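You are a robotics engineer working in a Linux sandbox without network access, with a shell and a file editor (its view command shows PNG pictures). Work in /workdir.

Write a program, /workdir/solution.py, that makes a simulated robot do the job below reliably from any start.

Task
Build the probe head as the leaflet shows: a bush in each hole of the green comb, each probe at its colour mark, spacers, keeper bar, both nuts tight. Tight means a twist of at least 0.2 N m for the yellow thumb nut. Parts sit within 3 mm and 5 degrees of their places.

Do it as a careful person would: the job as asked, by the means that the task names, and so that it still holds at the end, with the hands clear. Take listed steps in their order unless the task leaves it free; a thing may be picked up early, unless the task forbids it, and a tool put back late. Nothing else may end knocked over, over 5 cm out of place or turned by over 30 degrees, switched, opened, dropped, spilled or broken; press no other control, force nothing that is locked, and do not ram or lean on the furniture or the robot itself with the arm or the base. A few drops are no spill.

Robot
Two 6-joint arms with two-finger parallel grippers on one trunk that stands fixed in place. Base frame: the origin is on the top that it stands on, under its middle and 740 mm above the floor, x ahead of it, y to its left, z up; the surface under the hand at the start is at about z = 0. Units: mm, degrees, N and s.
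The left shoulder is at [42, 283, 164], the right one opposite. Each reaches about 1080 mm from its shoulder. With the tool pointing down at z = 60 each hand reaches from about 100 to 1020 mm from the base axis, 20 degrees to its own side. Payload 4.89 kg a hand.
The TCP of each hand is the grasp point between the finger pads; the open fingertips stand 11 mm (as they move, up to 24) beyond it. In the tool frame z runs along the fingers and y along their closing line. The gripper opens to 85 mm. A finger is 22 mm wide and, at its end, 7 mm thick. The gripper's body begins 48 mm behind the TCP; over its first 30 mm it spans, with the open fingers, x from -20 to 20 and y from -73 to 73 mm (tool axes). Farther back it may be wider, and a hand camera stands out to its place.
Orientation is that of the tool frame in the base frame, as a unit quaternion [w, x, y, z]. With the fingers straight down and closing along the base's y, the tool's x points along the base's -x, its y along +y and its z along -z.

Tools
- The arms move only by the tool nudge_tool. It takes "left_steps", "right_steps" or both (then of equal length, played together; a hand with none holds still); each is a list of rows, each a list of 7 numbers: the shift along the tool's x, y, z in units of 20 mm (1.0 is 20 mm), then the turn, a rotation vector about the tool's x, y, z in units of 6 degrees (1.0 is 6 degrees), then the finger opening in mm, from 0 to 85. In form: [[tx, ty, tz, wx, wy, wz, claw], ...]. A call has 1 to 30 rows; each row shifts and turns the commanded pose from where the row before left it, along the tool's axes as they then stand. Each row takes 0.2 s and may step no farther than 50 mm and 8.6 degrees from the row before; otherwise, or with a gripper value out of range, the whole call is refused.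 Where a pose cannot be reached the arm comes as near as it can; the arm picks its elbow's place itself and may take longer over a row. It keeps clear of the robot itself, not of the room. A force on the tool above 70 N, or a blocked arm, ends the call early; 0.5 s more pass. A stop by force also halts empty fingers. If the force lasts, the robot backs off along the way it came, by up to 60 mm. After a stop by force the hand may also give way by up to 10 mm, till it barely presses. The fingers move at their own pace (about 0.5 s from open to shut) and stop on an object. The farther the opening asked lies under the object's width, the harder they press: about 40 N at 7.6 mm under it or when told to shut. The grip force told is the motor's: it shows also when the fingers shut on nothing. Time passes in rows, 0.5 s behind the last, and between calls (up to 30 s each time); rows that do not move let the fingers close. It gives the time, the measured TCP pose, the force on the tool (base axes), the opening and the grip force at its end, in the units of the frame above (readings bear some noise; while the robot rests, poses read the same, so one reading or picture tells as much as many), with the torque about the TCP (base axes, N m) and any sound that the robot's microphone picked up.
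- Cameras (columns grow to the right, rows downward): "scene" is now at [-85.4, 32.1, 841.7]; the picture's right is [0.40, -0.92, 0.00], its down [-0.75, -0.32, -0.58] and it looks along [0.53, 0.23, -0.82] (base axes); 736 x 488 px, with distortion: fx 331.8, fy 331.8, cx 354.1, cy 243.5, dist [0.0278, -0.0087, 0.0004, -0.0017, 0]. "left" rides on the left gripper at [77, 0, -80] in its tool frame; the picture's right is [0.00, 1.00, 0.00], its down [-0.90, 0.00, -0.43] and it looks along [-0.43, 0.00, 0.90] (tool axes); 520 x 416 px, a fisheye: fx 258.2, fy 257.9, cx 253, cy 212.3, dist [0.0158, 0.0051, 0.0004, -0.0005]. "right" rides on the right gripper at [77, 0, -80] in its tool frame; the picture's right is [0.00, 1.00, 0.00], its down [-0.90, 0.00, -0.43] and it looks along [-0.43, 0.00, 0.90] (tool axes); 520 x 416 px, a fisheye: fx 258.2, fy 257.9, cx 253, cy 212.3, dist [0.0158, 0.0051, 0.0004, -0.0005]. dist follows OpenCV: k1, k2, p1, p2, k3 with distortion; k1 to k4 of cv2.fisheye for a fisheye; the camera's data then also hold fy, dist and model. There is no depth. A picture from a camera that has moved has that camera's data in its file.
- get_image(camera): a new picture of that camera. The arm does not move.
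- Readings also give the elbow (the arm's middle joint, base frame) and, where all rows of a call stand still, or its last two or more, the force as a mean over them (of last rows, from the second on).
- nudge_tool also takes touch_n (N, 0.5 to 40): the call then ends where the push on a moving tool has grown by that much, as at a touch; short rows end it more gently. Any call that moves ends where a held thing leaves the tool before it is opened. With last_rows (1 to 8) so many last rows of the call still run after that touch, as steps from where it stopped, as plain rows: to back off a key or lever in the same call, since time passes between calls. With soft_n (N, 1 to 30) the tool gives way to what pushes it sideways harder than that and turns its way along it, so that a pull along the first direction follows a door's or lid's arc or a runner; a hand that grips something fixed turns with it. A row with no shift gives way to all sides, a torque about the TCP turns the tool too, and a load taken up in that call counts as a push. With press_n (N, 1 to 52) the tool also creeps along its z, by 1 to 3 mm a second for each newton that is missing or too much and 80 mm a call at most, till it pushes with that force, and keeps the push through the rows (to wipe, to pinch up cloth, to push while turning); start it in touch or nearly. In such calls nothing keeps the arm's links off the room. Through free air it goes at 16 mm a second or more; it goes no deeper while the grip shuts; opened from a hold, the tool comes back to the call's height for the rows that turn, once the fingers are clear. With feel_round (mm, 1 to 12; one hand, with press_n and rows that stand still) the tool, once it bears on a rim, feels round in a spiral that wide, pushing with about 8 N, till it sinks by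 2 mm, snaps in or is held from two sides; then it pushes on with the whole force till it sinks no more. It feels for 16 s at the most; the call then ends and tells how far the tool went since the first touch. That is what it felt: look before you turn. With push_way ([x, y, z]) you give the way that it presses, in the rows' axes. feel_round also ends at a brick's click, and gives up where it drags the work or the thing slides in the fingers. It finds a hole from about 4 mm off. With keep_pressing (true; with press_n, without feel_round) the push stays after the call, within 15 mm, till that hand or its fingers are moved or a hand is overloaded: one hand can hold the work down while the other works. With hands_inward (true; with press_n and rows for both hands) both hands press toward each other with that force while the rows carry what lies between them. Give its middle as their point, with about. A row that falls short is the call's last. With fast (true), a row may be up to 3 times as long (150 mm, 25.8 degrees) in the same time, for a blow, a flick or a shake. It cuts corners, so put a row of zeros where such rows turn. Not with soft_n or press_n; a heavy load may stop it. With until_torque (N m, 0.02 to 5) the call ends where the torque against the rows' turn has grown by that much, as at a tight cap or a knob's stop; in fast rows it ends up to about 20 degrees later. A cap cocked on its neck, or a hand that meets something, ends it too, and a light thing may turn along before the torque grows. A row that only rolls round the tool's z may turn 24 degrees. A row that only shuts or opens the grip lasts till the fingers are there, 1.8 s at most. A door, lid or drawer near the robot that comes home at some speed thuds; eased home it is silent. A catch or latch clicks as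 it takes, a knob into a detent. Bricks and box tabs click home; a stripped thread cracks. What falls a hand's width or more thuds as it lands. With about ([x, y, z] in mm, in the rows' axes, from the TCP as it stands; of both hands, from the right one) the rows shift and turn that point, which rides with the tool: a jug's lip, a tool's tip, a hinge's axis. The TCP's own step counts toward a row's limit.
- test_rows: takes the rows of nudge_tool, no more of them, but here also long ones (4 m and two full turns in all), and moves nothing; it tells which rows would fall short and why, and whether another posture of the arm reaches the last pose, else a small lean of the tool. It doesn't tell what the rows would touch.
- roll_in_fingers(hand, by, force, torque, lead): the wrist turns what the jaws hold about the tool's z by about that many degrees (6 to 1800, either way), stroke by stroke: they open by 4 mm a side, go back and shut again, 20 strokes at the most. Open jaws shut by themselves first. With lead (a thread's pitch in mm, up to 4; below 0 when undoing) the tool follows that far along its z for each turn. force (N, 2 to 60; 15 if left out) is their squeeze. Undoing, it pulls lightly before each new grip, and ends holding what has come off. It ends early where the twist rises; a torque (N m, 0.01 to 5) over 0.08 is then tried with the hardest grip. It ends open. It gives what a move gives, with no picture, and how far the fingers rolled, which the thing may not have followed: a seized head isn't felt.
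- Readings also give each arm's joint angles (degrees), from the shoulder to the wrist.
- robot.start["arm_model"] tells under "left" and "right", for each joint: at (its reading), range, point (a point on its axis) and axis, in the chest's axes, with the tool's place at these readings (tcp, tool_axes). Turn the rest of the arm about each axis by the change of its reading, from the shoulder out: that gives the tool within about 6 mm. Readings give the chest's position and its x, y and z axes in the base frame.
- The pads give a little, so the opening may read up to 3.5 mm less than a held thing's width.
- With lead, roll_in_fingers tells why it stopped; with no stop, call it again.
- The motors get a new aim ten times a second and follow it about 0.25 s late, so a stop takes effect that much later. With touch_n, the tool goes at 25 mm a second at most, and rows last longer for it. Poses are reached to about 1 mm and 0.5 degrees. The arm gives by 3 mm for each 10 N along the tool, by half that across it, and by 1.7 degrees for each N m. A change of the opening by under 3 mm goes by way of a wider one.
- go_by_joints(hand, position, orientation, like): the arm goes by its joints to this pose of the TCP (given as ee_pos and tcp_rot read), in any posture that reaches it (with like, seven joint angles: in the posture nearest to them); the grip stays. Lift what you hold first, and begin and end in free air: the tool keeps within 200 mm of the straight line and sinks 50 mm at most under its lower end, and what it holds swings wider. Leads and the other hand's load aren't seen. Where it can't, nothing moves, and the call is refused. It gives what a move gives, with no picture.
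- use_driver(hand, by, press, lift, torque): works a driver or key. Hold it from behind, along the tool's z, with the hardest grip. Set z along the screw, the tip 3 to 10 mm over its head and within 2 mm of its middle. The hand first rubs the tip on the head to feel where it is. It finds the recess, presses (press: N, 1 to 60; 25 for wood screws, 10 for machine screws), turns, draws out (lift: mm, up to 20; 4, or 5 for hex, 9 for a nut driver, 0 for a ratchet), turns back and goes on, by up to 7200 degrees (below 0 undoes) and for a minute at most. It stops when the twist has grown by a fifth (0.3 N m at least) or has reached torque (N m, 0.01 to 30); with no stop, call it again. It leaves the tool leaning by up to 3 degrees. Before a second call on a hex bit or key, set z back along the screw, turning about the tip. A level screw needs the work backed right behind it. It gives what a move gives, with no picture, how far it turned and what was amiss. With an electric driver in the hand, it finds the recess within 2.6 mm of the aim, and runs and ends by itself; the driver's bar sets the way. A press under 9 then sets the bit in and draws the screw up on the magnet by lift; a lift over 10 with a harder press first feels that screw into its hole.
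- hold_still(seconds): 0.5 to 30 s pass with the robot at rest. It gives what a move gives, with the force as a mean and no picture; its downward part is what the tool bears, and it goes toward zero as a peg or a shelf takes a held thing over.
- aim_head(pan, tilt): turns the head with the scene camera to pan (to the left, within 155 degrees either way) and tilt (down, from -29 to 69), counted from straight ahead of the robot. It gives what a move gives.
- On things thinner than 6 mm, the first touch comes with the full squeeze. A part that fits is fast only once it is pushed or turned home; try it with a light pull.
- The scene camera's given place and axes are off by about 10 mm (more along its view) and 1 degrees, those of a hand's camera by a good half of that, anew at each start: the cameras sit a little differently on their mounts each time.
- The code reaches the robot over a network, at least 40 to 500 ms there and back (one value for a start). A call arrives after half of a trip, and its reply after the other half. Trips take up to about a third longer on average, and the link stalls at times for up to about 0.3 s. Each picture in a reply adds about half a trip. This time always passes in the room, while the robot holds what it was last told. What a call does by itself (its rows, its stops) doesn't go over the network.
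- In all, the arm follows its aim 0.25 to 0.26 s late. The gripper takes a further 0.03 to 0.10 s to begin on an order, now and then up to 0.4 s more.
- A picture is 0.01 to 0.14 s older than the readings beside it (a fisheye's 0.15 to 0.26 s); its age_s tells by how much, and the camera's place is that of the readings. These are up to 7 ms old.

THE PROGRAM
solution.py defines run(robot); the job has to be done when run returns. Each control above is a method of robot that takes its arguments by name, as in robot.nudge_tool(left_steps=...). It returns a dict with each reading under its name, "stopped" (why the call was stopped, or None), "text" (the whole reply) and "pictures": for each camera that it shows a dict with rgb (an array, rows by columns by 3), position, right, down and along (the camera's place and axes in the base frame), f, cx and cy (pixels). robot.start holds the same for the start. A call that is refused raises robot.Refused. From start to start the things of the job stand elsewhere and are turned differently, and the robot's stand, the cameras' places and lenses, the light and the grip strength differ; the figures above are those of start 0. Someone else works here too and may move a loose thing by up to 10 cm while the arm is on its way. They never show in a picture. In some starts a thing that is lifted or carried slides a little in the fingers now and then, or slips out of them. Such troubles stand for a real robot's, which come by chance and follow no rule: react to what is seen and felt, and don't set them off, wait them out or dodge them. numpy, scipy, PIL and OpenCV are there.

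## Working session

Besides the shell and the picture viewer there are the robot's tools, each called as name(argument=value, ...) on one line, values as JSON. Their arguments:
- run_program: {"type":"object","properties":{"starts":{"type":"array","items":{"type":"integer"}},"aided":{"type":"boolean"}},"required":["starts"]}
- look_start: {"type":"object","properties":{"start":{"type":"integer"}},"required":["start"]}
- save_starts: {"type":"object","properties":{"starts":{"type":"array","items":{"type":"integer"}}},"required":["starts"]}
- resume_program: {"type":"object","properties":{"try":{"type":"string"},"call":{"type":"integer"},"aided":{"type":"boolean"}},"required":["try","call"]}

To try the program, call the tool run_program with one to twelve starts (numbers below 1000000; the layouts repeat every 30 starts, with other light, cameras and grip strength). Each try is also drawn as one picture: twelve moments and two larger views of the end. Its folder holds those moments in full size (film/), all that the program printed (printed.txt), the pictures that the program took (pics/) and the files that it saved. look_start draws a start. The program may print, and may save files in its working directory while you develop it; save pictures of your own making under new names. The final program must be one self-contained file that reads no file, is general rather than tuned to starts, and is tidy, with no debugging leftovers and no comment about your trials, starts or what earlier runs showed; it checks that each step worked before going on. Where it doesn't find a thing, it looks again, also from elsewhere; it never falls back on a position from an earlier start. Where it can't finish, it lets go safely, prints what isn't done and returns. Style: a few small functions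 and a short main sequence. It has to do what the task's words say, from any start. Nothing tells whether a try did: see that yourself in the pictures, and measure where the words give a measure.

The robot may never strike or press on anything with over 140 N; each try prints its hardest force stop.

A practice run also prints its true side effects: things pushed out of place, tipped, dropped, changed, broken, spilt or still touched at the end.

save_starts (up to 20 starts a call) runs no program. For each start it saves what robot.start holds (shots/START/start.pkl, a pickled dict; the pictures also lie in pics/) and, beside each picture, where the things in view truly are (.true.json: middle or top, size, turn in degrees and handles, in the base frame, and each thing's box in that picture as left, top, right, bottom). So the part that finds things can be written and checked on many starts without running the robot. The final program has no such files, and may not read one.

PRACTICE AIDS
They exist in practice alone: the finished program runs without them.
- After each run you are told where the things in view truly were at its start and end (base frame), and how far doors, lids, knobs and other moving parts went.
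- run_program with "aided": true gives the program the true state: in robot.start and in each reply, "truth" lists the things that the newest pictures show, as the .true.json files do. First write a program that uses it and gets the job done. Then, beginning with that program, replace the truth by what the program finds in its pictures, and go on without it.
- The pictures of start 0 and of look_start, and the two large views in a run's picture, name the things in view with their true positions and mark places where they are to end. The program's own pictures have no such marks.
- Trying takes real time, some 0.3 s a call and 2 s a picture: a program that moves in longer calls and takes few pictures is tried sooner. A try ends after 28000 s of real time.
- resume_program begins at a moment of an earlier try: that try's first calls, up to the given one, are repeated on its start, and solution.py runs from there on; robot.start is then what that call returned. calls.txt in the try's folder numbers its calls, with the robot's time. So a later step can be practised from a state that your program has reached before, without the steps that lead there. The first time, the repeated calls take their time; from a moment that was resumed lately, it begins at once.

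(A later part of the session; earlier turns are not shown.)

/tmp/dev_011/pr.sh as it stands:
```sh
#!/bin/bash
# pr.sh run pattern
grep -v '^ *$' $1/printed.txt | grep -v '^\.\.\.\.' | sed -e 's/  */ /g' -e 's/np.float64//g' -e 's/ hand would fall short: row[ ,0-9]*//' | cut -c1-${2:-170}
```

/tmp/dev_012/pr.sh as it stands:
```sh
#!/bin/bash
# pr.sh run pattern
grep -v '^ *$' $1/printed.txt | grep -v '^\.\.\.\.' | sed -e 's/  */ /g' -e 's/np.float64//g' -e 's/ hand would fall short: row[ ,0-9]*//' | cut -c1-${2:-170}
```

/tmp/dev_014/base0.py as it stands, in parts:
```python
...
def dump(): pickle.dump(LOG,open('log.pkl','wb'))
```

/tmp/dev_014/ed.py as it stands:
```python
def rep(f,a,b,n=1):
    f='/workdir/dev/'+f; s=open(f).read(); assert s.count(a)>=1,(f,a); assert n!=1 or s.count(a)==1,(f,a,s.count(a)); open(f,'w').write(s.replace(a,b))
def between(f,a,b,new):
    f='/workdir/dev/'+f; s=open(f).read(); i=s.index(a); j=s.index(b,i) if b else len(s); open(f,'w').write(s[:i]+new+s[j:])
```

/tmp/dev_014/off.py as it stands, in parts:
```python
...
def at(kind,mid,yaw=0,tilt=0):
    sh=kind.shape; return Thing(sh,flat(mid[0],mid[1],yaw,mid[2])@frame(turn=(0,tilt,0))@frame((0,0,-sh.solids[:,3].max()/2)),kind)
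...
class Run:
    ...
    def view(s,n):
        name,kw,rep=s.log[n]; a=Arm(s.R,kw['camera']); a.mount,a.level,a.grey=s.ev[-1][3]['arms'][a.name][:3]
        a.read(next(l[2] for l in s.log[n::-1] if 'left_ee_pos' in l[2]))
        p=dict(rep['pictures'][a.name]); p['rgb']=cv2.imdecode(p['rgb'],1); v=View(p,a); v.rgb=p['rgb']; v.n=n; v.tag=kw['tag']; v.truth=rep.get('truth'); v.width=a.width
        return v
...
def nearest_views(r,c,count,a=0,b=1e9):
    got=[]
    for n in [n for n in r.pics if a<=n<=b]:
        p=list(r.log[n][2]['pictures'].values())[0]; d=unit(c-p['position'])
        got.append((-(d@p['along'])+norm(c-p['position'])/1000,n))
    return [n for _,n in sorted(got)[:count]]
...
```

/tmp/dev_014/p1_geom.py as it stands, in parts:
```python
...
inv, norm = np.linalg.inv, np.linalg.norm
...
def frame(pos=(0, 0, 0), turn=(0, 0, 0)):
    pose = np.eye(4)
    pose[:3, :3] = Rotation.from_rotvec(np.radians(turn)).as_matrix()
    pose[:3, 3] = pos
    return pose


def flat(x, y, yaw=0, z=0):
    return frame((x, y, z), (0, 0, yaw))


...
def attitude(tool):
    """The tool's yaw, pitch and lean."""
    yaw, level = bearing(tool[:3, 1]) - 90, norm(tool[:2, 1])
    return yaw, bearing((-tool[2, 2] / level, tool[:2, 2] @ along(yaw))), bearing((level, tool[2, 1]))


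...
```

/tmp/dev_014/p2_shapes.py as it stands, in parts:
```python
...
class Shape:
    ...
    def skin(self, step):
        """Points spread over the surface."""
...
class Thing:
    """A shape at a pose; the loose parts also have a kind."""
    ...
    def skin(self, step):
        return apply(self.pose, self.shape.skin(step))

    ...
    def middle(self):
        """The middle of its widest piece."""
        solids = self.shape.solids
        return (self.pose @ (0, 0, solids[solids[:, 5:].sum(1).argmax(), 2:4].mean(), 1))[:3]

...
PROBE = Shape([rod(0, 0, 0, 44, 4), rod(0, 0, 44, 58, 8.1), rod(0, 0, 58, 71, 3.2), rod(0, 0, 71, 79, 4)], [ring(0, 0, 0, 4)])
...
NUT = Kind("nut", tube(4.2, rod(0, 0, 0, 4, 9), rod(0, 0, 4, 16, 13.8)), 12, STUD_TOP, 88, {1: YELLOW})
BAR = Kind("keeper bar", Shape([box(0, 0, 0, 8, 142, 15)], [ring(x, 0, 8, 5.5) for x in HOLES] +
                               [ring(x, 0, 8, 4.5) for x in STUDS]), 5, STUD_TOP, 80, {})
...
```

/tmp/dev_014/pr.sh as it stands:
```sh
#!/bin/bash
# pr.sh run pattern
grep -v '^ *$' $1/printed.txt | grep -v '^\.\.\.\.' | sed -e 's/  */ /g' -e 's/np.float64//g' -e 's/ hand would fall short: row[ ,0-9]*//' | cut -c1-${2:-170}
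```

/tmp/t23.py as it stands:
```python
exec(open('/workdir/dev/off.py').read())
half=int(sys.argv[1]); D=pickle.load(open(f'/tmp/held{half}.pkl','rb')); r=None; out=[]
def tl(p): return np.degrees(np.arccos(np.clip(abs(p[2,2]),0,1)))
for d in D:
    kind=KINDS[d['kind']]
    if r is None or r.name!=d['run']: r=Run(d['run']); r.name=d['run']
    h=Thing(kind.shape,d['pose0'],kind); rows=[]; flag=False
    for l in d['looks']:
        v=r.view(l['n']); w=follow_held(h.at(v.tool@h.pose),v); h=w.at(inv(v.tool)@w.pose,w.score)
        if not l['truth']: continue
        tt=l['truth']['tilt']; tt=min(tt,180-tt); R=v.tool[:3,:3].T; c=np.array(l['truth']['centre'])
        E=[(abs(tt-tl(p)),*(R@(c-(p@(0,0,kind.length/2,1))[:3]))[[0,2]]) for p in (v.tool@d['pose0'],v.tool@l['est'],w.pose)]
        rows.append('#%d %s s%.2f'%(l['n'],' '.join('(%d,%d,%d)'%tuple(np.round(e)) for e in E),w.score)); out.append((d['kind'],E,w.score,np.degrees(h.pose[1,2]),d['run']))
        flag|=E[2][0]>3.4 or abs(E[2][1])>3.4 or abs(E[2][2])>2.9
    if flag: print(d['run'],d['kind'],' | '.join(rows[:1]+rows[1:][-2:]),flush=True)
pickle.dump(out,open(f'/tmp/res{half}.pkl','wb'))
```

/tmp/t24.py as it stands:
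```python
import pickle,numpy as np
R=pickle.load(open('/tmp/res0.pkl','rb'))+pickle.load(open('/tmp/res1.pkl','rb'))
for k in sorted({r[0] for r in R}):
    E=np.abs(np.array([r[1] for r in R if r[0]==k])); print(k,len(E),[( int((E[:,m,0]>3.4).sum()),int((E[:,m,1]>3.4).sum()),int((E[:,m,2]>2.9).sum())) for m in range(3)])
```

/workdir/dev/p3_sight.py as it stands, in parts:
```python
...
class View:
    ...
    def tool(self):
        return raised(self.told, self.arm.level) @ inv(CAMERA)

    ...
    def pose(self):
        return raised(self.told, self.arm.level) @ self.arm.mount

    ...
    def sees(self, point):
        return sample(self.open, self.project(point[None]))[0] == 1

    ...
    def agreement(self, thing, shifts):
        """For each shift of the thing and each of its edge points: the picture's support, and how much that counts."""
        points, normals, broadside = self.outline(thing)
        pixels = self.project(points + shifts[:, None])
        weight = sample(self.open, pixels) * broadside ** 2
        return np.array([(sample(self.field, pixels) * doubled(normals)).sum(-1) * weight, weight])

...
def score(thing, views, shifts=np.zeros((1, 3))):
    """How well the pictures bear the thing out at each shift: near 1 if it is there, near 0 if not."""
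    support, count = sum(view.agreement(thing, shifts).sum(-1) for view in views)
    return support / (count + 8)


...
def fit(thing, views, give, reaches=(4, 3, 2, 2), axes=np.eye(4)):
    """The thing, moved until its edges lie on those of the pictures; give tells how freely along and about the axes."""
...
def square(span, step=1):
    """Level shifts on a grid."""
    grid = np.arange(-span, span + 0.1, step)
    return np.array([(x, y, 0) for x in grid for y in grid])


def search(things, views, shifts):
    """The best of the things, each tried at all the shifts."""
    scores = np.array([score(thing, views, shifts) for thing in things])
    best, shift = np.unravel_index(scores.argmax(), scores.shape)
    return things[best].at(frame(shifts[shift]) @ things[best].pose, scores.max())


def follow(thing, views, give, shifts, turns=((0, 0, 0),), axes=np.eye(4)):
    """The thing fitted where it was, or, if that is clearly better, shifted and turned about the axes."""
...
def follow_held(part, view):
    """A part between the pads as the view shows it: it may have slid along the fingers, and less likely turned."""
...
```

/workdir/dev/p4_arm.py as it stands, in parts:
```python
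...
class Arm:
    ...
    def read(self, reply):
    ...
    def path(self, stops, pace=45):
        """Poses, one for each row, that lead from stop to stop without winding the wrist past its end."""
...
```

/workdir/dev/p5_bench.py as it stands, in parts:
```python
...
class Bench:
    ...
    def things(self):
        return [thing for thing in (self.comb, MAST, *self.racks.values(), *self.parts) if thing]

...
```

View /tmp/a.png

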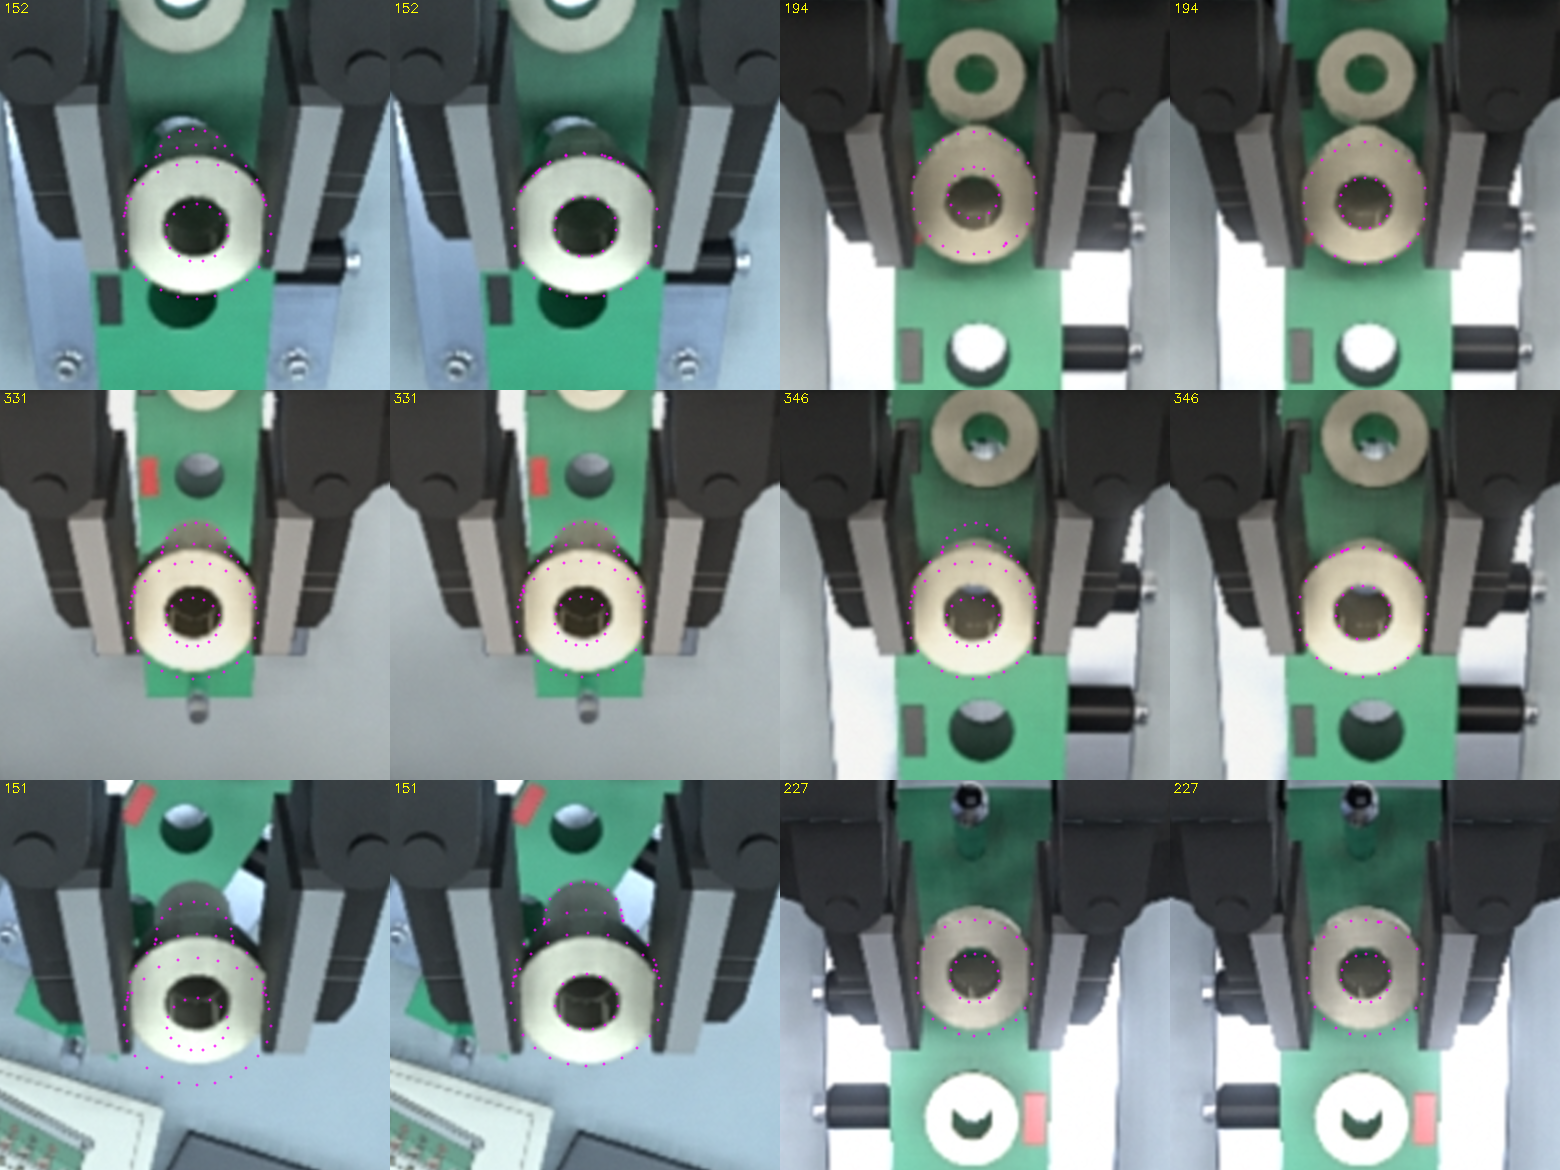

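```bash
cd /workdir; export OMP_NUM_THREADS=1; python - <<'E'
exec(open('/workdir/dev/ed.py').read())
between('p3_sight.py','def score(thing','def shows_all_round','''def score(thing, views, shifts=np.zeros((1, 3)), least_count=0):
    """How well the pictures bear the thing out at each shift: near 1 if it is there, near 0 if not."""
    support, count = sum(view.agreement(thing, shifts).sum(-1) for view in views)
    return support / (np.maximum(count, least_count) + 8)


''')
between('p3_sight.py','def search(things','def follow(thing','''def search(things, views, shifts, least_count=0):
    """The best of the things, each tried at all the shifts."""
    scores = np.array([score(thing, views, shifts, least_count) for thing in things])
    best, shift = np.unravel_index(scores.argmax(), scores.shape)
    return things[best].at(frame(shifts[shift]) @ things[best].pose, scores.max())


''')
between('p3_sight.py','def follow_held','class Survey','''def follow_held(part, view):
    """A part between the pads as the view shows it: it may have slid along the fingers, and less likely turned."""
    give = (0.5, 0.5, 1, 0.1, 1, 0.3) if part.kind is BAR else (0, 0.5, 0.3, 0.5 * (part.kind.shape is PROBE), 0, 0)
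    axes = flat(*part.middle[:2], attitude(view.tool)[0], part.middle[2])
    part = last = best = fit(part, [view], np.multiply(give, (0, 1, 0, 1, 0, 1)), (4, 3, 2), axes)
    count = view.agreement(part, np.zeros((1, 3)))[1].sum()
    for slide, swing, margin in ((1, 0, 0.05), (14, 0, 0.05), (14, 24, 0.11)):
        shifts = np.array([(x, 0, z) for x in (-1, 0, 1) for z in np.arange(-min(slide, 7), slide + 0.1, 0.5)])
        turned = [part.at(axes @ frame(turn=(0, turn, 0)) @ inv(axes) @ part.pose) for turn in range(-swing, swing + 1, 3)]
        moved = search(turned, [view], shifts @ view.tool[:3, :3].T, count)
        best, last = moved if moved.score > last.score + margin else best, moved
    return fit(best, [view], give, (3, 2, 2), axes)


''')
E
time (python /tmp/t23.py 0 >/tmp/o0 & python /tmp/t23.py 1 >/tmp/o1; wait); cat /tmp/o0 /tmp/o1; python /tmp/t24.py
```

```text
012_start15 nut #589 (10,2,0) (4,2,-1) (1,3,-3) s0.67
012_start6 bush #210 (2,-1,0) (4,-1,0) (2,0,1) s0.53 | #227 (13,-2,-5) (19,-2,-6) (13,-1,-4) s0.62 | #229 (13,-2,-5) (19,-2,-6) (13,0,-4) s0.61
013_start1 bush #151 (2,-3,-1) (2,0,1) (2,-2,4) s0.63 | #153 (2,-3,0) (2,0,2) (2,-2,4) s0.66 | #155 (2,-2,-1) (2,1,2) (2,-1,4) s0.64
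013_start15 bush #99 (1,2,1) (1,2,0) (1,2,0) s0.55 | #111 (6,4,-3) (0,3,-2) (6,5,-2) s0.49 | #113 (6,4,-3) (0,3,-2) (6,5,-1) s0.49
013_start15 nut #634 (11,3,0) (5,2,0) (2,4,-2) s0.68
013_start6 bush #87 (1,-1,0) (11,3,2) (1,0,0) s0.50 | #104 (6,1,-3) (18,8,0) (0,1,0) s0.65 | #112 (2,0,-5) (10,6,-2) (8,-1,-2) s0.36
014_start1 bush #153 (21,5,9) (9,1,5) (6,3,1) s0.65 | #158 (15,5,9) (3,0,3) (0,3,2) s0.70 | #160 (16,5,9) (2,0,3) (1,2,1) s0.69
014_start1 black probe #379 (1,0,4) (5,0,3) (1,-1,3) s0.36 | #382 (1,0,3) (5,0,2) (1,-1,2) s0.35 | #384 (1,-1,4) (5,-1,3) (1,-2,3) s0.39
014_start1 keeper bar #520 (4,1,1) (4,0,1) (4,0,1) s0.75 | #526 (3,1,1) (3,0,1) (3,0,1) s0.81 | #528 (4,1,1) (4,1,0) (4,1,1) s0.81
014_start46 bush #179 (1,0,0) (5,-1,-1) (1,0,0) s0.53 | #194 (18,2,-8) (24,-1,-10) (18,0,-8) s0.59 | #196 (18,2,-8) (24,-1,-10) (18,0,-9) s0.59
012_start9 black probe #359 (0,-1,0) (6,1,1) (0,0,0) s0.45 | #382 (16,0,-4) (8,-2,0) (7,-3,2) s0.52 | #384 (16,1,-5) (4,1,-1) (8,-3,1) s0.33
012_start9 nut #672 (37,-1,-3) (37,0,-2) (37,0,-3) s0.42
013_start14 bush #226 (6,2,0) (6,3,0) (6,3,0) s0.45 | #249 (14,6,-3) (2,2,-2) (2,2,-2) s0.53 | #251 (23,6,-3) (1,2,-2) (0,2,-2) s0.44
013_start3 black probe #344 (0,1,0) (0,1,0) (0,1,0) s0.36 | #373 (14,3,-3) (4,1,-1) (4,-1,1) s0.53 | #375 (14,3,-3) (4,1,-2) (4,0,1) s0.44
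black probe 325 [(9, 0, 8), (69, 0, 2), (10, 0, 1)]
bush 617 [(33, 13, 19), (45, 10, 15), (14, 4, 9)]
keeper bar 109 [(2, 1, 6), (2, 0, 0), (2, 0, 0)]
nut 92 [(3, 0, 1), (7, 0, 0), (1, 2, 1)]
red probe 302 [(0, 0, 9), (34, 3, 9), (0, 0, 0)]
spacer 161 [(0, 0, 6), (3, 3, 6), (0, 0, 0)]
real	1m40.230s
user	3m11.133s
sys	0m1.049s
```

```bash
cd /workdir; export OMP_NUM_THREADS=1; grep -h "roll_" runs/01*/printed.txt | grep -o "stopped.*" | cut -c1-150 | sort | uniq -c; cat > /tmp/t26.py <<'E'
exec(open('/workdir/dev/off.py').read())
import os
out=[]
for run in sorted(glob.glob('/workdir/runs/01[1234]_*')):
    run=os.path.basename(run); r=Run(run); start=None
    for e in r.ev:
        if e[1] in('survey','pick','fetch') and e[2]=='in': start={**(start or {}),e[1]:e[0]}
        if e[1] in('survey','pick') and e[2]=='out':
            a=start[e[1]]; ns=[n for n in r.pics if a<n<=e[0]]; tr={}
            for n in ns:
                for t in r.log[n][2].get('truth') or []:
                    if 'nut' in t['name'] and t['centre'][2]<40: tr[t['name'],round(t['centre'][0]/15),round(t['centre'][1]/15)]=t
            if e[1]=='pick':
                if not ns: continue
                p=list(r.log[ns[0]][2]['pictures'].values())[0]; c=r.view(ns[0]).tool[:2,3]
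                tr={k:t for k,t in tr.items() if norm(np.array(t['centre'][:2])-c)<14}
                ns=[n for n in r.pics if start['fetch']<n<=e[0]]
            done=[]
            for t in tr.values():
                if any(norm(np.array(t['centre'])-d)<5 for d in done): continue
                done.append(np.array(t['centre'])); out.append((run,e[1],ns,t))
pickle.dump(out,open('/tmp/nuts.pkl','wb'))
import collections; print(collections.Counter((o[1],int(round(o[3]['tilt']/5)*5)) for o in out))
for o in out:
    if o[3]['tilt']>3: print(o[0],o[1],o[2][0],len(o[2]),o[3]['centre'],o[3]['yaw'],o[3]['tilt'])
E
python /tmp/t26.py
```

```text
      4 stopped: the grip shut on nothing
     10 stopped: the jaws are shut, and hold nothing
     57 stopped: the twist at the wrist rose to the torque asked for
Counter({('survey', 0): 163, ('pick', 0): 45, ('survey', 10): 14, ('survey', 35): 4, ('pick', 35): 2, ('pick', 10): 1})
011_start15 survey 467 11 [247.0, -48.0, 9.0] -148.0 9
011_start15 survey 756 11 [247.0, -48.0, 9.0] -148.0 9
011_start15 survey 1045 11 [247.0, -48.0, 9.0] -148.0 9
011_start15 survey 1334 11 [247.0, -48.0, 9.0] -148.0 9
011_start15 survey 1623 11 [247.0, -48.0, 9.0] -148.0 9
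012_start15 survey 547 4 [247.0, -49.0, 9.0] -148.0 9
012_start15 survey 566 4 [247.0, -49.0, 9.0] -148.0 9
012_start9 survey 531 4 [279.0, -265.0, 11.0] -53.0 36
012_start9 pick 544 1 [279.0, -265.0, 11.0] -53.0 36
012_start9 survey 558 4 [279.0, -265.0, 11.0] -53.0 36
012_start9 survey 597 4 [279.0, -265.0, 11.0] -53.0 36
012_start9 survey 618 4 [279.0, -265.0, 11.0] -53.0 36
012_start9 pick 662 2 [279.0, -265.0, 11.0] -53.0 36
013_start15 survey 527 4 [247.0, -49.0, 9.0] -148.0 9
013_start15 survey 585 4 [247.0, -49.0, 9.0] -148.0 9
013_start15 survey 608 4 [247.0, -49.0, 9.0] -148.0 9
013_start15 pick 625 2 [247.0, -49.0, 9.0] -148.0 9
014_start45 survey 476 13 [247.0, -48.0, 9.0] -148.0 9
014_start45 survey 525 11 [247.0, -48.0, 9.0] -148.0 9
014_start45 survey 560 14 [247.0, -48.0, 9.0] -148.0 9
014_start45 survey 607 11 [247.0, -48.0, 9.0] -148.0 9
```

```bash
cd /workdir; export OMP_NUM_THREADS=1; python - <<'E'
exec(open('/workdir/dev/off.py').read())
for run in ('014_start39','014_start41','013_start8','013_start17'):
    r=Run(run); last={}; print(run)
    for i,l in enumerate(r.log):
        for t in l[2].get('truth') or []:
            if 'nut' in t['name']:
                k=(tuple(np.round(np.array(t['centre'])/8)),round(t['tilt']/6))
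                if k not in last: last[k]=1; print('  ',i,l[1].get('tag'),t['name'],t['centre'],t['yaw'],t['tilt'])
E
dev/pr.sh runs/014_start39 200 | awk '/=== nut/{f=1} f' | grep -v "test \[" | head -70
```

```text
014_start39
   540 add/inspect yellow thumb nut [147.0, -204.0, 8.0] -69.0 0
   621 add/fetch/pick yellow thumb nut [148.0, -204.0, 21.0] -69.0 0
   623 add/fetch/put_down yellow thumb nut [149.0, -22.0, 162.0] -38.0 0
   633 add/fetch/pick yellow thumb nut [151.0, -21.0, 8.0] -38.0 0
   639 add/fetch/pick yellow thumb nut [151.0, -22.0, 22.0] -38.0 1
   641 add/insert yellow thumb nut [145.0, 115.0, 163.0] -57.0 0
   643 add/insert/aim yellow thumb nut [145.0, 113.0, 113.0] -57.0 1
   648 add/insert yellow thumb nut [145.0, 114.0, 104.0] -61.0 0
   650 add/insert/screw_down yellow thumb nut [145.0, 114.0, 100.0] -18.0 0
014_start41
013_start8
013_start17
#529 963s add =========== nut -128
Trying again: the right hand cannot get at the nut.
#540 995s inspect None 
#552 1011s survey nu78(147,-204) nu54(279,-267) (9 cpu)
Trying again: the left hand cannot get at the nut.
#595 1071s inspect None 
#608 1091s survey nu54(279,-267) nu78(147,-204) (14 cpu)
#612 1112s pick ('right', 'nut [ 147.4 -204.2 -0. ] t0 s0.79', '[ 151.8 -201.9 32.3] yaw 28 p -20.0 l 0.0')
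#615 1138s look_closely d [ 0.5 0.1 -0. ] s0.71 
#618 1143s look_closely d [ 0. 0.2 -0.1] s0.74 
#621 1148s pick ('held [-6.3 -0. 32.3] r [ 0. -20. 0.] s0.00', 26.9) 
#621 1148s put_down (1, array([150., -20., 0.]), (1.0))
#624 1152s look_at_held held [-7.3 -0.4 31.9] r [ -0. -26. 0.] s0.67 
 #626 1162s ['put_down'] nudge z 32.3 [ 0.6 -1.2 0.7] stopped in row 3 (right hand): TOUCH
#630 1165s pick ('right', 'nut [150. -20. 0.] t0 s0.90', '[150. -20. 30.] yaw 63 p 0.0 l 0.0')
#633 1170s look_closely d [ 1.4 -0.8 -0.2] s0.73 
#636 1174s look_closely d [ 0. 0.3 -0.2] s0.80 
#639 1180s pick ('held [-0. 0. 29.8] r [ 0. -0.3 0. ] s0.00', 26.6) 
#642 1184s look_at_held held [-0. -0.1 30. ] r [ 0. -0.3 0. ] s0.56 
#644 1189s look_at_held held [-0. -0.3 30.1] r [ 0. -0.3 0. ] s0.52 
#646 1191s look_at_held held [-0. -0.3 30.1] r [ 0. -0.3 0. ] s0.52 
#647 1193s aim ('[145.7 115.5 132.4] yaw 44 p -0.2 l 0.1', '[238.5 203.1 -0. ] t0 s0.46') 
 #648 1195s ['insert'] nudge z 124.8 [-0.4 -1.1 0.6] stopped in row 7 (right hand): TOUCH
 #649 1199s ['insert'] nudge z 124.6 [ 0.3 -0.6 0.6] the right tool went since the first touch: [-0.1, 0.0, -0.1] | stopped in row 5 (right hand): it sank and bears again, or is held from two sides; t
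 #650 1259s ['screw_down'] roll_ z 120.4 [0.1 0.1 0.6] fingers rolled: 1030.0 | strokes: 7
 #651 1321s ['screw_down'] roll_ z 117.5 [0.2 0.5 0.8] fingers rolled: 900.0 | strokes: 6
 #652 1354s ['screw_down'] roll_ z 116.9 [ 0.1 -0.6 -0.8] fingers rolled: 240.0 | strokes: 4 | stopped: the twist at the wrist rose to the torque asked for
#652 1354s screw_down ('[145.9 113.5 117.2] yaw 80 p -0.6 l 0.7', [-128]) 
#655 1358s inspect nut [145.9 114.5 86.9] t0 s0.62 
#655 1358s add =========== nut 128
Trying again: the right hand cannot get at the nut.
#663 1373s inspect None 
#675 1389s survey nu54(279,-267) (9 cpu)
Trying again: the left hand cannot get at the nut.
#685 1423s inspect None 
#698 1441s survey nu54(279,-267) (12 cpu)
#702 1460s pick ('right', 'nut [ 279.9 -267.3 -0.2] t0 s0.55', '[ 280.5 -270.7 31.4] yaw -80 p -10.0 l 0.0')
#705 1467s look_closely d [-1. 1. -0.1] s0.47 
#708 1472s look_closely d [-0.2 -0.2 -0. ] s0.45 
#711 1477s pick ('held [-2.2 -0. 31.2] r [ 0. -9.9 0. ] s0.00', 25.0) 
#711 1477s put_down (1, array([170., -20., 0.]), (1.0))
#714 1484s look_at_held held [-6.6 -0. 28.9] r [ 0. -21.9 -0. ] s0.31 
 #716 1494s ['put_down'] nudge z 29.5 [-0.4 0.1 -0.3] stopped in row 5 (right hand): TOUCH
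#722 1503s pick ('left', 'nut [170. -20. 0.] t0 s0.90', '[170. -20. 30.] yaw -53 p 0.0 l 0.0')
#726 1518s look_closely d [ 2.1 -3.9 -0.1] s0.34 
#729 1523s look_closely d [ 0.3 -0.1 0.1] s0.36 
#732 1528s pick ('held [ 1.3 0. 29.4] r [ 0. -0. 0.] s0.00', 26.7) 
#735 1534s look_at_held held [ 1.3 -0.2 29. ] r [ 0. -0. 0.] s0.22 
#737 1539s look_at_held held [ 1.3 -0.4 29.3] r [ 0. -0. 0.] s0.23 
#738 1541s aim ('[330.4 292.1 132.6] yaw 44 p 0.1 l -0.0', '[238.1 202.8 -0. ] t0 s0.54') 
 #739 1544s ['insert'] nudge z 125.7 [ 0.3 -0.3 0.3] stopped in row 6 (left hand): TOUCH
 #740 1551s ['insert'] nudge z 124.3 [-0.8 1.3 1.6] the left tool went since the first touch: [2.0, 1.2, -0.9] | stopped in row 5 (left hand): it sank and bears again, or is held from two sides; the c
 #741 1571s ['screw_down'] roll_ z 121.6 [-0.3 -0.5 0.2] fingers rolled: 190.0 | strokes: 2 | stopped: the grip shut on nothing
 #742 1574s ['screw_down'] roll_ z 121.6 [0.9 0. 0.2] fingers rolled: 0.0 | strokes: 0 | stopped: the jaws are shut, and hold nothing
 #743 1576s ['screw_down'] roll_ z 121.6 [0.5 0.2 0.6] fingers rolled: 0.0 | strokes: 0 | stopped: the jaws are shut, and hold nothing
 #744 1579s ['screw_down'] roll_ z 121.6 [-0.5 0.7 -0.2] fingers rolled: 0.0 | strokes: 0 | stopped: the jaws are shut, and hold nothing
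#744 1579s screw_down ('[331.8 291.1 122.8] yaw 34 p -0.0 l 0.4', [-128]) 
#754 1595s inspect None 
#766 1611s survey (8 cpu)
#814 1688s survey nu51(395,314) (29 cpu)
#816 1688s pick ('right', 'nut [395.4 314.5 -0.6] t0 s0.52', '[395.4 314.5 29.4] yaw 53 p 0.0 l 0.0')
#819 1723s look_closely d [-0.6 -0.9 -0.2] s0.44 
#821 1726s look_closely d [ 0.1 -0.1 -0.5] s0.38 
#824 1732s pick ('held [ 0.3 -0. 30.5] r [0. 0.3 0. ] s0.00', 25.1) 
#827 1735s look_at_held held [ 1.2 -0.6 29.5] r [-0. 12.3 -0. ] s0.42 
#829 1740s look_at_held held [ 1.2 -0.7 29.5] r [-0. 12.3 -0. ] s0.35 
#831 1742s look_at_held held [ 1.2 -0.6 29.5] r [-0. 12.3 -0. ] s0.35 
#832 1744s aim ('[325.8 287.7 132. ] yaw 44 p 12.5 l 0.3', '[238.5 202. -0. ] t0 s0.50') 
 #833 1746s ['insert'] nudge z 126.4 [0.6 0.2 0. ] stopped in row 6 (right hand): TOUCH
 #834 1752s ['insert'] nudge z 117.9 [0.1 0. 0.8] the right tool went since the first touch: [-0.6, -1.7, -8.6] | stopped in row 5 (right hand): it sank and bears again, or is held from two sides; the
```

```bash
cd /workdir; export OMP_NUM_THREADS=1; cat > /tmp/t27.py <<'E'
exec(open('/workdir/dev/off.py').read())
import os
def ways(part,floor):
    out={}
    for tilt in (0,10,20,30,40,90,140,160,180):
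        ps=[]
        for yaw in range(0,360,20) if tilt%180 else (0,):
            p=Thing(NUT.shape,flat(0,0,yaw)@frame(turn=(0,tilt,0)),NUT)
            p=p.at(frame((*(part.middle-p.middle)[:2],floor-p.skin(3)[:,2].min()))@p.pose); ps.append(p)
        out[tilt]=ps
    return out
def classify(part,views,floor):
    res={}
    for tilt,ps in ways(part,floor).items():
        g=search(ps,views,square(5)); g=fit(g,views,(3,3,.3 if tilt%180==0 else 1,*((0,0,0) if tilt%180==0 else (2,2,2))),(3,2,2)); res[tilt]=g
    return res
runs=sorted(glob.glob('/workdir/runs/01[234]_*'))[int(sys.argv[1])::2]
for run in runs:
    run=os.path.basename(run); r=Run(run); start={}; last_survey=None
    for k,e in enumerate(r.ev):
        if e[2]=='in': start[e[1]]=e[0]
        st=e[3]; h=st['arms'][st['arm']][3]
        if e[1]=='pick' and e[2]=='out' and h and h[0]=='nut':
            ns=[n for n in r.pics if start['pick']<n<=e[0]]; vs=[r.view(n) for n in ns]
            part=Thing(NUT.shape,vs[-1].tool@h[1],NUT); floor=8 if part.skin(3)[:,2].min()>4 else 0
            sv=[r.view(n) for n in nearest_views(r,part.middle,4,max(0,start['pick']-45),start['pick']) if r.log[n][1]['tag'].endswith('survey')]
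            sv=[v for v in sv if v.sees(part.middle)]
            row='%s #%d %s f%d'%(run[:3]+run[9:],e[0],part.middle[:2].round(),floor)
            for views in (vs[:1],vs,sv):
                if views:
                    res=classify(part,views,floor); b=max(res.values(),key=lambda g:g.score)
                    row+=' | '+' '.join('%2d'%(100*g.score) for g in res.values())+' t%d'%np.degrees(np.arccos(np.clip(b.pose[2,2],-1,1)))
            print(row,flush=True)
E
time (python /tmp/t27.py 0 >/tmp/o0 & python /tmp/t27.py 1 >/tmp/o1; wait); cat /tmp/o0 /tmp/o1 | sort
```

```text
01211 #529 [ 275. -220.] f8 | 78 78 61 60 59 43 44 48 43 t0 | 80 81 60 57 54 36 39 42 40 t2
01211 #554 [ 268. -268.] f0 | 70 78 68 57 57 48 39 48 46 t8 | 68 80 67 54 53 44 36 45 40 t8
01212 #581 [ 296. -326.] f8 | 78 77 64 62 62 43 43 48 44 t0 | 81 80 57 58 57 43 44 47 41 t0
01212 #608 [ 159. -256.] f0 | 70 73 70 61 54 31 36 46 42 t10 | 70 67 64 64 51 37 37 44 41 t0
01212 #625 [ 171. -141.] f0 | 73 73 55 56 57 39 43 45 45 t0 | 78 77 51 53 53 41 39 45 43 t0
01215 #585 [250. -48.] f0 | 58 79 78 61 51 42 39 45 28 t11 | 59 82 82 59 45 38 38 43 26 t12 | 75 77 75 59 58 37 39 44 44 t6
01215 #603 [150.  21.] f0 | 74 72 54 54 55 39 41 44 42 t0 | 79 77 52 49 51 34 40 43 41 t0 |  0  0  0  1  1  1  1  0  0 t90
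01219 #596 [ 159. -290.] f0 | 71 76 73 62 59 30 34 47 42 t10 | 72 72 68 55 53 36 35 45 40 t5
01219 #613 [ 169. -139.] f0 | 75 75 54 55 57 41 43 43 44 t0 | 81 80 49 49 50 36 35 41 45 t0
01219 #636 [ 86. -82.] f0 | 73 71 54 53 55 39 40 42 39 t0 | 80 80 47 46 45 32 34 42 41 t1
0122 #474 [ 174. -197.] f0 | 73 74 64 62 58 35 36 48 43 t6 | 74 75 61 60 60 40 40 45 41 t5
0122 #492 [ 210. -159.] f0 | 75 76 58 58 59 45 43 43 43 t5 | 78 79 57 57 55 35 39 42 41 t3
0122 #703 [ 142. -114.] f0 | 72 73 61 58 59 41 42 45 44 t7 | 75 71 55 52 53 39 41 45 43 t0 | 83 82 80 74 62 39 43 46 48 t0
0129 #577 [ 148. -203.] f0 | 70 73 71 57 53 24 35 49 49 t9 | 74 78 76 63 57 34 38 52 48 t8 | 77 76 75 72 57 39 41 45 47 t0
0129 #640 [ 171. -143.] f0 | 71 73 59 56 58 40 43 44 44 t4 | 75 78 54 54 53 34 40 43 43 t3 | 79 78 75 70 58 35 40 43 47 t0
0129 #668 [ 279. -268.] f0 | 52 57 57 62 63 33 42 46 33 t38 | 51 63 62 66 66 35 44 46 33 t33 | 53 51 50 60 61 26 43 42 37 t40
0129 #752 [ 178. -135.] f0 | 69 69 59 56 57 43 40 41 42 t6 | 74 78 51 53 51 36 38 43 41 t3 | 80 80 77 75 60 41 40 49 48 t5
01310 #600 [ 249. -241.] f0 | 86 85 86 78 46 35 37 55 52 t0 | 91 93 94 92 52 36 39 57 48 t17
01310 #618 [194. -37.] f0 | 72 74 56 55 57 40 42 41 42 t5 | 78 79 49 51 52 35 39 40 40 t3
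01310 #729 [ 275. -402.] f0 | 75 74 60 61 59 45 42 44 42 t0 | 80 80 56 56 56 36 42 44 37 t0 | 81 81 79 76 51 36 42 51 50 t5
01313 #613 [ 334. -178.] f8 | 78 78 64 64 63 46 43 46 41 t4 | 82 82 60 58 56 35 42 43 38 t0
01313 #640 [ 304. -248.] f8 | 79 78 60 60 60 45 44 47 44 t0 | 84 83 58 59 56 37 41 45 43 t0
01314 #545 [ 274. -296.] f0 | 78 80 65 64 63 45 42 47 42 t6 | 80 81 61 61 59 39 43 45 38 t4
01314 #573 [221. -20.] f0 | 74 73 53 55 55 43 40 39 43 t0 | 76 74 53 52 51 33 39 42 39 t0
01315 #550 [185. -98.] f0 | 72 75 60 61 58 41 39 47 40 t6 | 77 79 57 49 45 35 39 41 40 t4 | 75 76 73 63 57 39 40 43 43 t6
01315 #631 [254. -49.] f0 | 54 76 75 58 48 41 29 45 29 t12 | 60 79 78 58 47 30 32 44 28 t10 | 69 73 69 63 47 31 37 44 38 t7
01315 #649 [167. -23.] f0 | 74 71 55 56 56 43 42 41 43 t0 | 80 79 49 48 47 33 38 41 44 t0
01317 #469 [ 268. -185.] f8 | 72 71 57 54 59 44 40 42 38 t0 | 78 78 66 53 50 36 38 39 35 t2
01317 #498 [ 242. -124.] f0 | 40 45 41 40 42 62 32 29 26 t90 | 41 40 38 36 40 62 28 26 20 t91
01317 #516 [166. -19.] f0 | 72 71 55 55 54 43 38 40 41 t0 | 78 77 51 49 50 32 39 40 38 t0
01318 #480 [ 109. -148.] f0 | 75 74 55 57 57 43 41 40 42 t0 | 81 81 53 50 52 33 37 42 41 t0
01318 #590 [ 207. -277.] f0 | 74 77 73 61 54 35 36 50 54 t8 | 78 83 77 60 54 30 39 49 46 t8
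01318 #608 [109. -21.] f0 | 72 69 52 55 53 42 37 38 40 t0 | 76 74 56 46 47 31 35 37 37 t0
0133 #528 [ 200. -188.] f0 | 75 76 58 61 60 45 43 44 45 t6 | 76 78 56 57 56 36 41 43 41 t4
0133 #554 [ 266. -263.] f8 | 76 78 64 64 65 43 43 46 39 t4 | 81 81 60 59 58 36 43 44 38 t4
0134 #561 [ 320. -280.] f8 | 77 76 63 59 61 44 44 44 43 t0 | 80 80 56 58 56 37 41 46 40 t0
0134 #588 [ 237. -251.] f0 | 70 73 55 53 50 40 36 42 38 t5 | 73 77 59 52 49 29 34 41 35 t3
0135 #480 [ 333. -196.] f8 | 80 80 63 64 63 48 41 44 42 t0 | 85 84 58 57 55 37 41 45 39 t0 | 78 76 73 66 56 46 44 45 39 t0
0135 #513 [ 279. -300.] f0 | 78 80 65 64 64 45 43 48 41 t5 | 81 83 62 60 59 39 42 45 40 t4 | 81 86 85 79 76 39 43 55 50 t10
0135 #543 [ 334. -193.] f8 | 81 80 64 60 61 43 42 46 39 t0 | 84 85 58 55 51 36 41 45 36 t1 | 73 77 78 74 65 34 41 47 40 t17
0138 #544 [ 237. -264.] f0 | 70 73 61 60 58 32 38 47 41 t5 | 73 75 62 59 55 37 40 44 37 t4 | 75 76 75 68 57 34 41 47 45 t8
0138 #562 [169. -20.] f0 | 74 73 55 54 56 41 41 42 42 t0 | 80 80 50 46 49 33 37 43 42 t1
0138 #661 [ 205. -245.] f0 | 39 50 44 43 48 74 33 35 25 t89 | 38 50 48 42 40 70 31 37 20 t91 | 30 28 29 35 36 41 24 25 26 t91
0138 #682 [167. -19.] f0 | 70 73 60 57 59 45 40 47 44 t6 | 73 74 53 54 54 34 38 43 40 t5 |  2  3  4  3  3  4  2  2  1 t88
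0141 #751 [ 215. -342.] f8 | 71 73 72 60 45 23 34 47 45 t9 | 74 76 76 61 54 31 34 45 43 t16 | 74 75 72 66 57 36 42 47 42 t4
0141 #769 [109. -22.] f0 | 74 72 54 57 56 43 40 39 42 t0 | 80 79 55 55 49 37 36 43 40 t0 |  0  0  0  3  1  4  3  2  0 t91
0141 #915 [ 227. -254.] f8 | 80 80 60 60 60 46 41 45 43 t2 | 83 83 58 57 57 40 41 44 40 t0
01430 #537 [ 322. -205.] f8 | 79 80 61 59 60 45 43 45 41 t3 | 82 80 53 53 53 33 40 42 37 t0 | 75 75 71 65 49 39 39 42 39 t0
01430 #566 [ 233. -152.] f0 | 76 75 58 55 56 41 40 43 35 t0 | 78 81 53 52 49 35 36 40 34 t3 | 75 75 71 59 53 38 38 43 42 t5
01432 #528 [ 141. -111.] f0 | 75 74 53 55 56 43 40 45 42 t0 | 82 82 52 50 50 36 36 43 43 t1 | 71 73 68 63 57 43 40 45 44 t7
01432 #571 [151. -18.] f0 | 73 72 55 57 58 43 42 40 43 t0 | 77 76 60 54 53 36 40 43 42 t0 | 82 82 82 71 58 34 40 51 53 t9
01432 #651 [ 173. -197.] f0 | 73 75 66 65 55 40 40 48 41 t5 | 74 76 64 63 63 46 41 48 41 t3
01432 #667 [171. -20.] f0 | 74 74 56 56 58 46 42 41 43 t5 | 80 79 57 52 52 36 41 45 42 t0
01437 #634 [ 150. -247.] f0 | 73 78 75 64 56 30 35 49 44 t10 | 73 73 73 58 57 33 36 46 41 t18
01437 #651 [193. -39.] f0 | 72 73 56 55 57 41 42 42 44 t5 | 77 76 52 57 55 39 42 46 41 t0
01437 #680 [ 246. -328.] f0 | 73 77 77 62 57 33 36 46 42 t12 | 79 83 82 71 64 34 36 51 41 t13
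01437 #701 [193. -35.] f0 | 67 67 58 56 57 44 41 45 42 t7 | 70 71 52 53 53 36 40 41 41 t6
01439 #621 [ 148. -205.] f0 | 71 73 68 60 46 32 36 45 49 t9 | 74 74 70 67 51 27 39 46 46 t10
01439 #639 [152. -21.] f0 | 73 72 54 55 55 45 40 40 41 t0 | 80 80 52 51 53 34 40 41 40 t0
01439 #711 [ 278. -267.] f0 | 46 46 45 56 73 52 46 40 35 t39 | 44 47 46 52 76 48 43 42 33 t38
01439 #732 [171. -22.] f0 | 33 38 44 45 52 34 41 40 33 t41 | 35 35 44 44 53 34 39 36 29 t42
01439 #824 [394. 315.] f0 | 44 48 49 44 43 25 37 50 64 t180 | 42 48 47 45 37 33 37 45 63 t180 | 60 60 57 48 43 28 33 50 50 t8
01441 #573 [ 278. -218.] f8 | 80 80 60 61 62 46 43 46 44 t0 | 84 84 59 54 56 40 40 43 42 t0
01441 #599 [ 268. -263.] f0 | 71 79 70 58 56 42 39 47 47 t8 | 70 81 69 57 55 38 35 47 42 t8
01442 #641 [ 295. -324.] f8 | 79 80 60 62 61 44 44 46 40 t3 | 80 82 51 54 51 34 39 42 39 t1
01442 #742 [ 159. -256.] f0 | 73 76 75 62 56 30 33 47 43 t9 | 74 73 70 55 53 33 35 45 41 t0
01442 #760 [152. -20.] f0 | 73 75 56 55 56 44 41 40 42 t5 | 78 76 47 45 46 31 37 41 41 t0
01446 #608 [ 343. -141.] f8 | 79 80 61 55 60 45 43 45 39 t3 | 83 85 67 53 52 35 39 42 35 t2
01446 #635 [270. -56.] f8 | 80 80 65 54 58 42 43 41 41 t0 | 82 82 60 55 56 33 41 43 36 t0
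01448 #462 [ 108. -150.] f0 | 73 71 54 56 54 43 40 42 42 t0 | 79 78 53 52 50 35 40 43 43 t0
01448 #560 [ 206. -277.] f0 | 74 76 73 59 49 30 37 48 54 t9 | 76 79 78 63 52 36 40 48 47 t8
01448 #578 [108. -20.] f0 | 75 75 59 59 58 44 42 45 42 t5 | 81 81 58 56 54 36 40 47 42 t3
01449 #508 [ 85. -82.] f0 | 77 77 57 50 56 38 41 44 42 t0 | 81 81 63 51 52 36 36 48 42 t0 | 70 68 61 56 56 42 44 47 47 t0
01449 #587 [ 157. -289.] f0 | 73 73 74 59 45 36 39 50 48 t16 | 78 79 78 63 57 35 38 49 49 t8
01449 #625 [151. -23.] f0 | 70 69 58 58 55 42 39 41 39 t0 | 73 76 51 51 52 33 38 42 39 t3 | 79 79 74 67 55 34 41 44 47 t0
real	0m59.086s
user	1m50.094s
sys	0m2.063s
```

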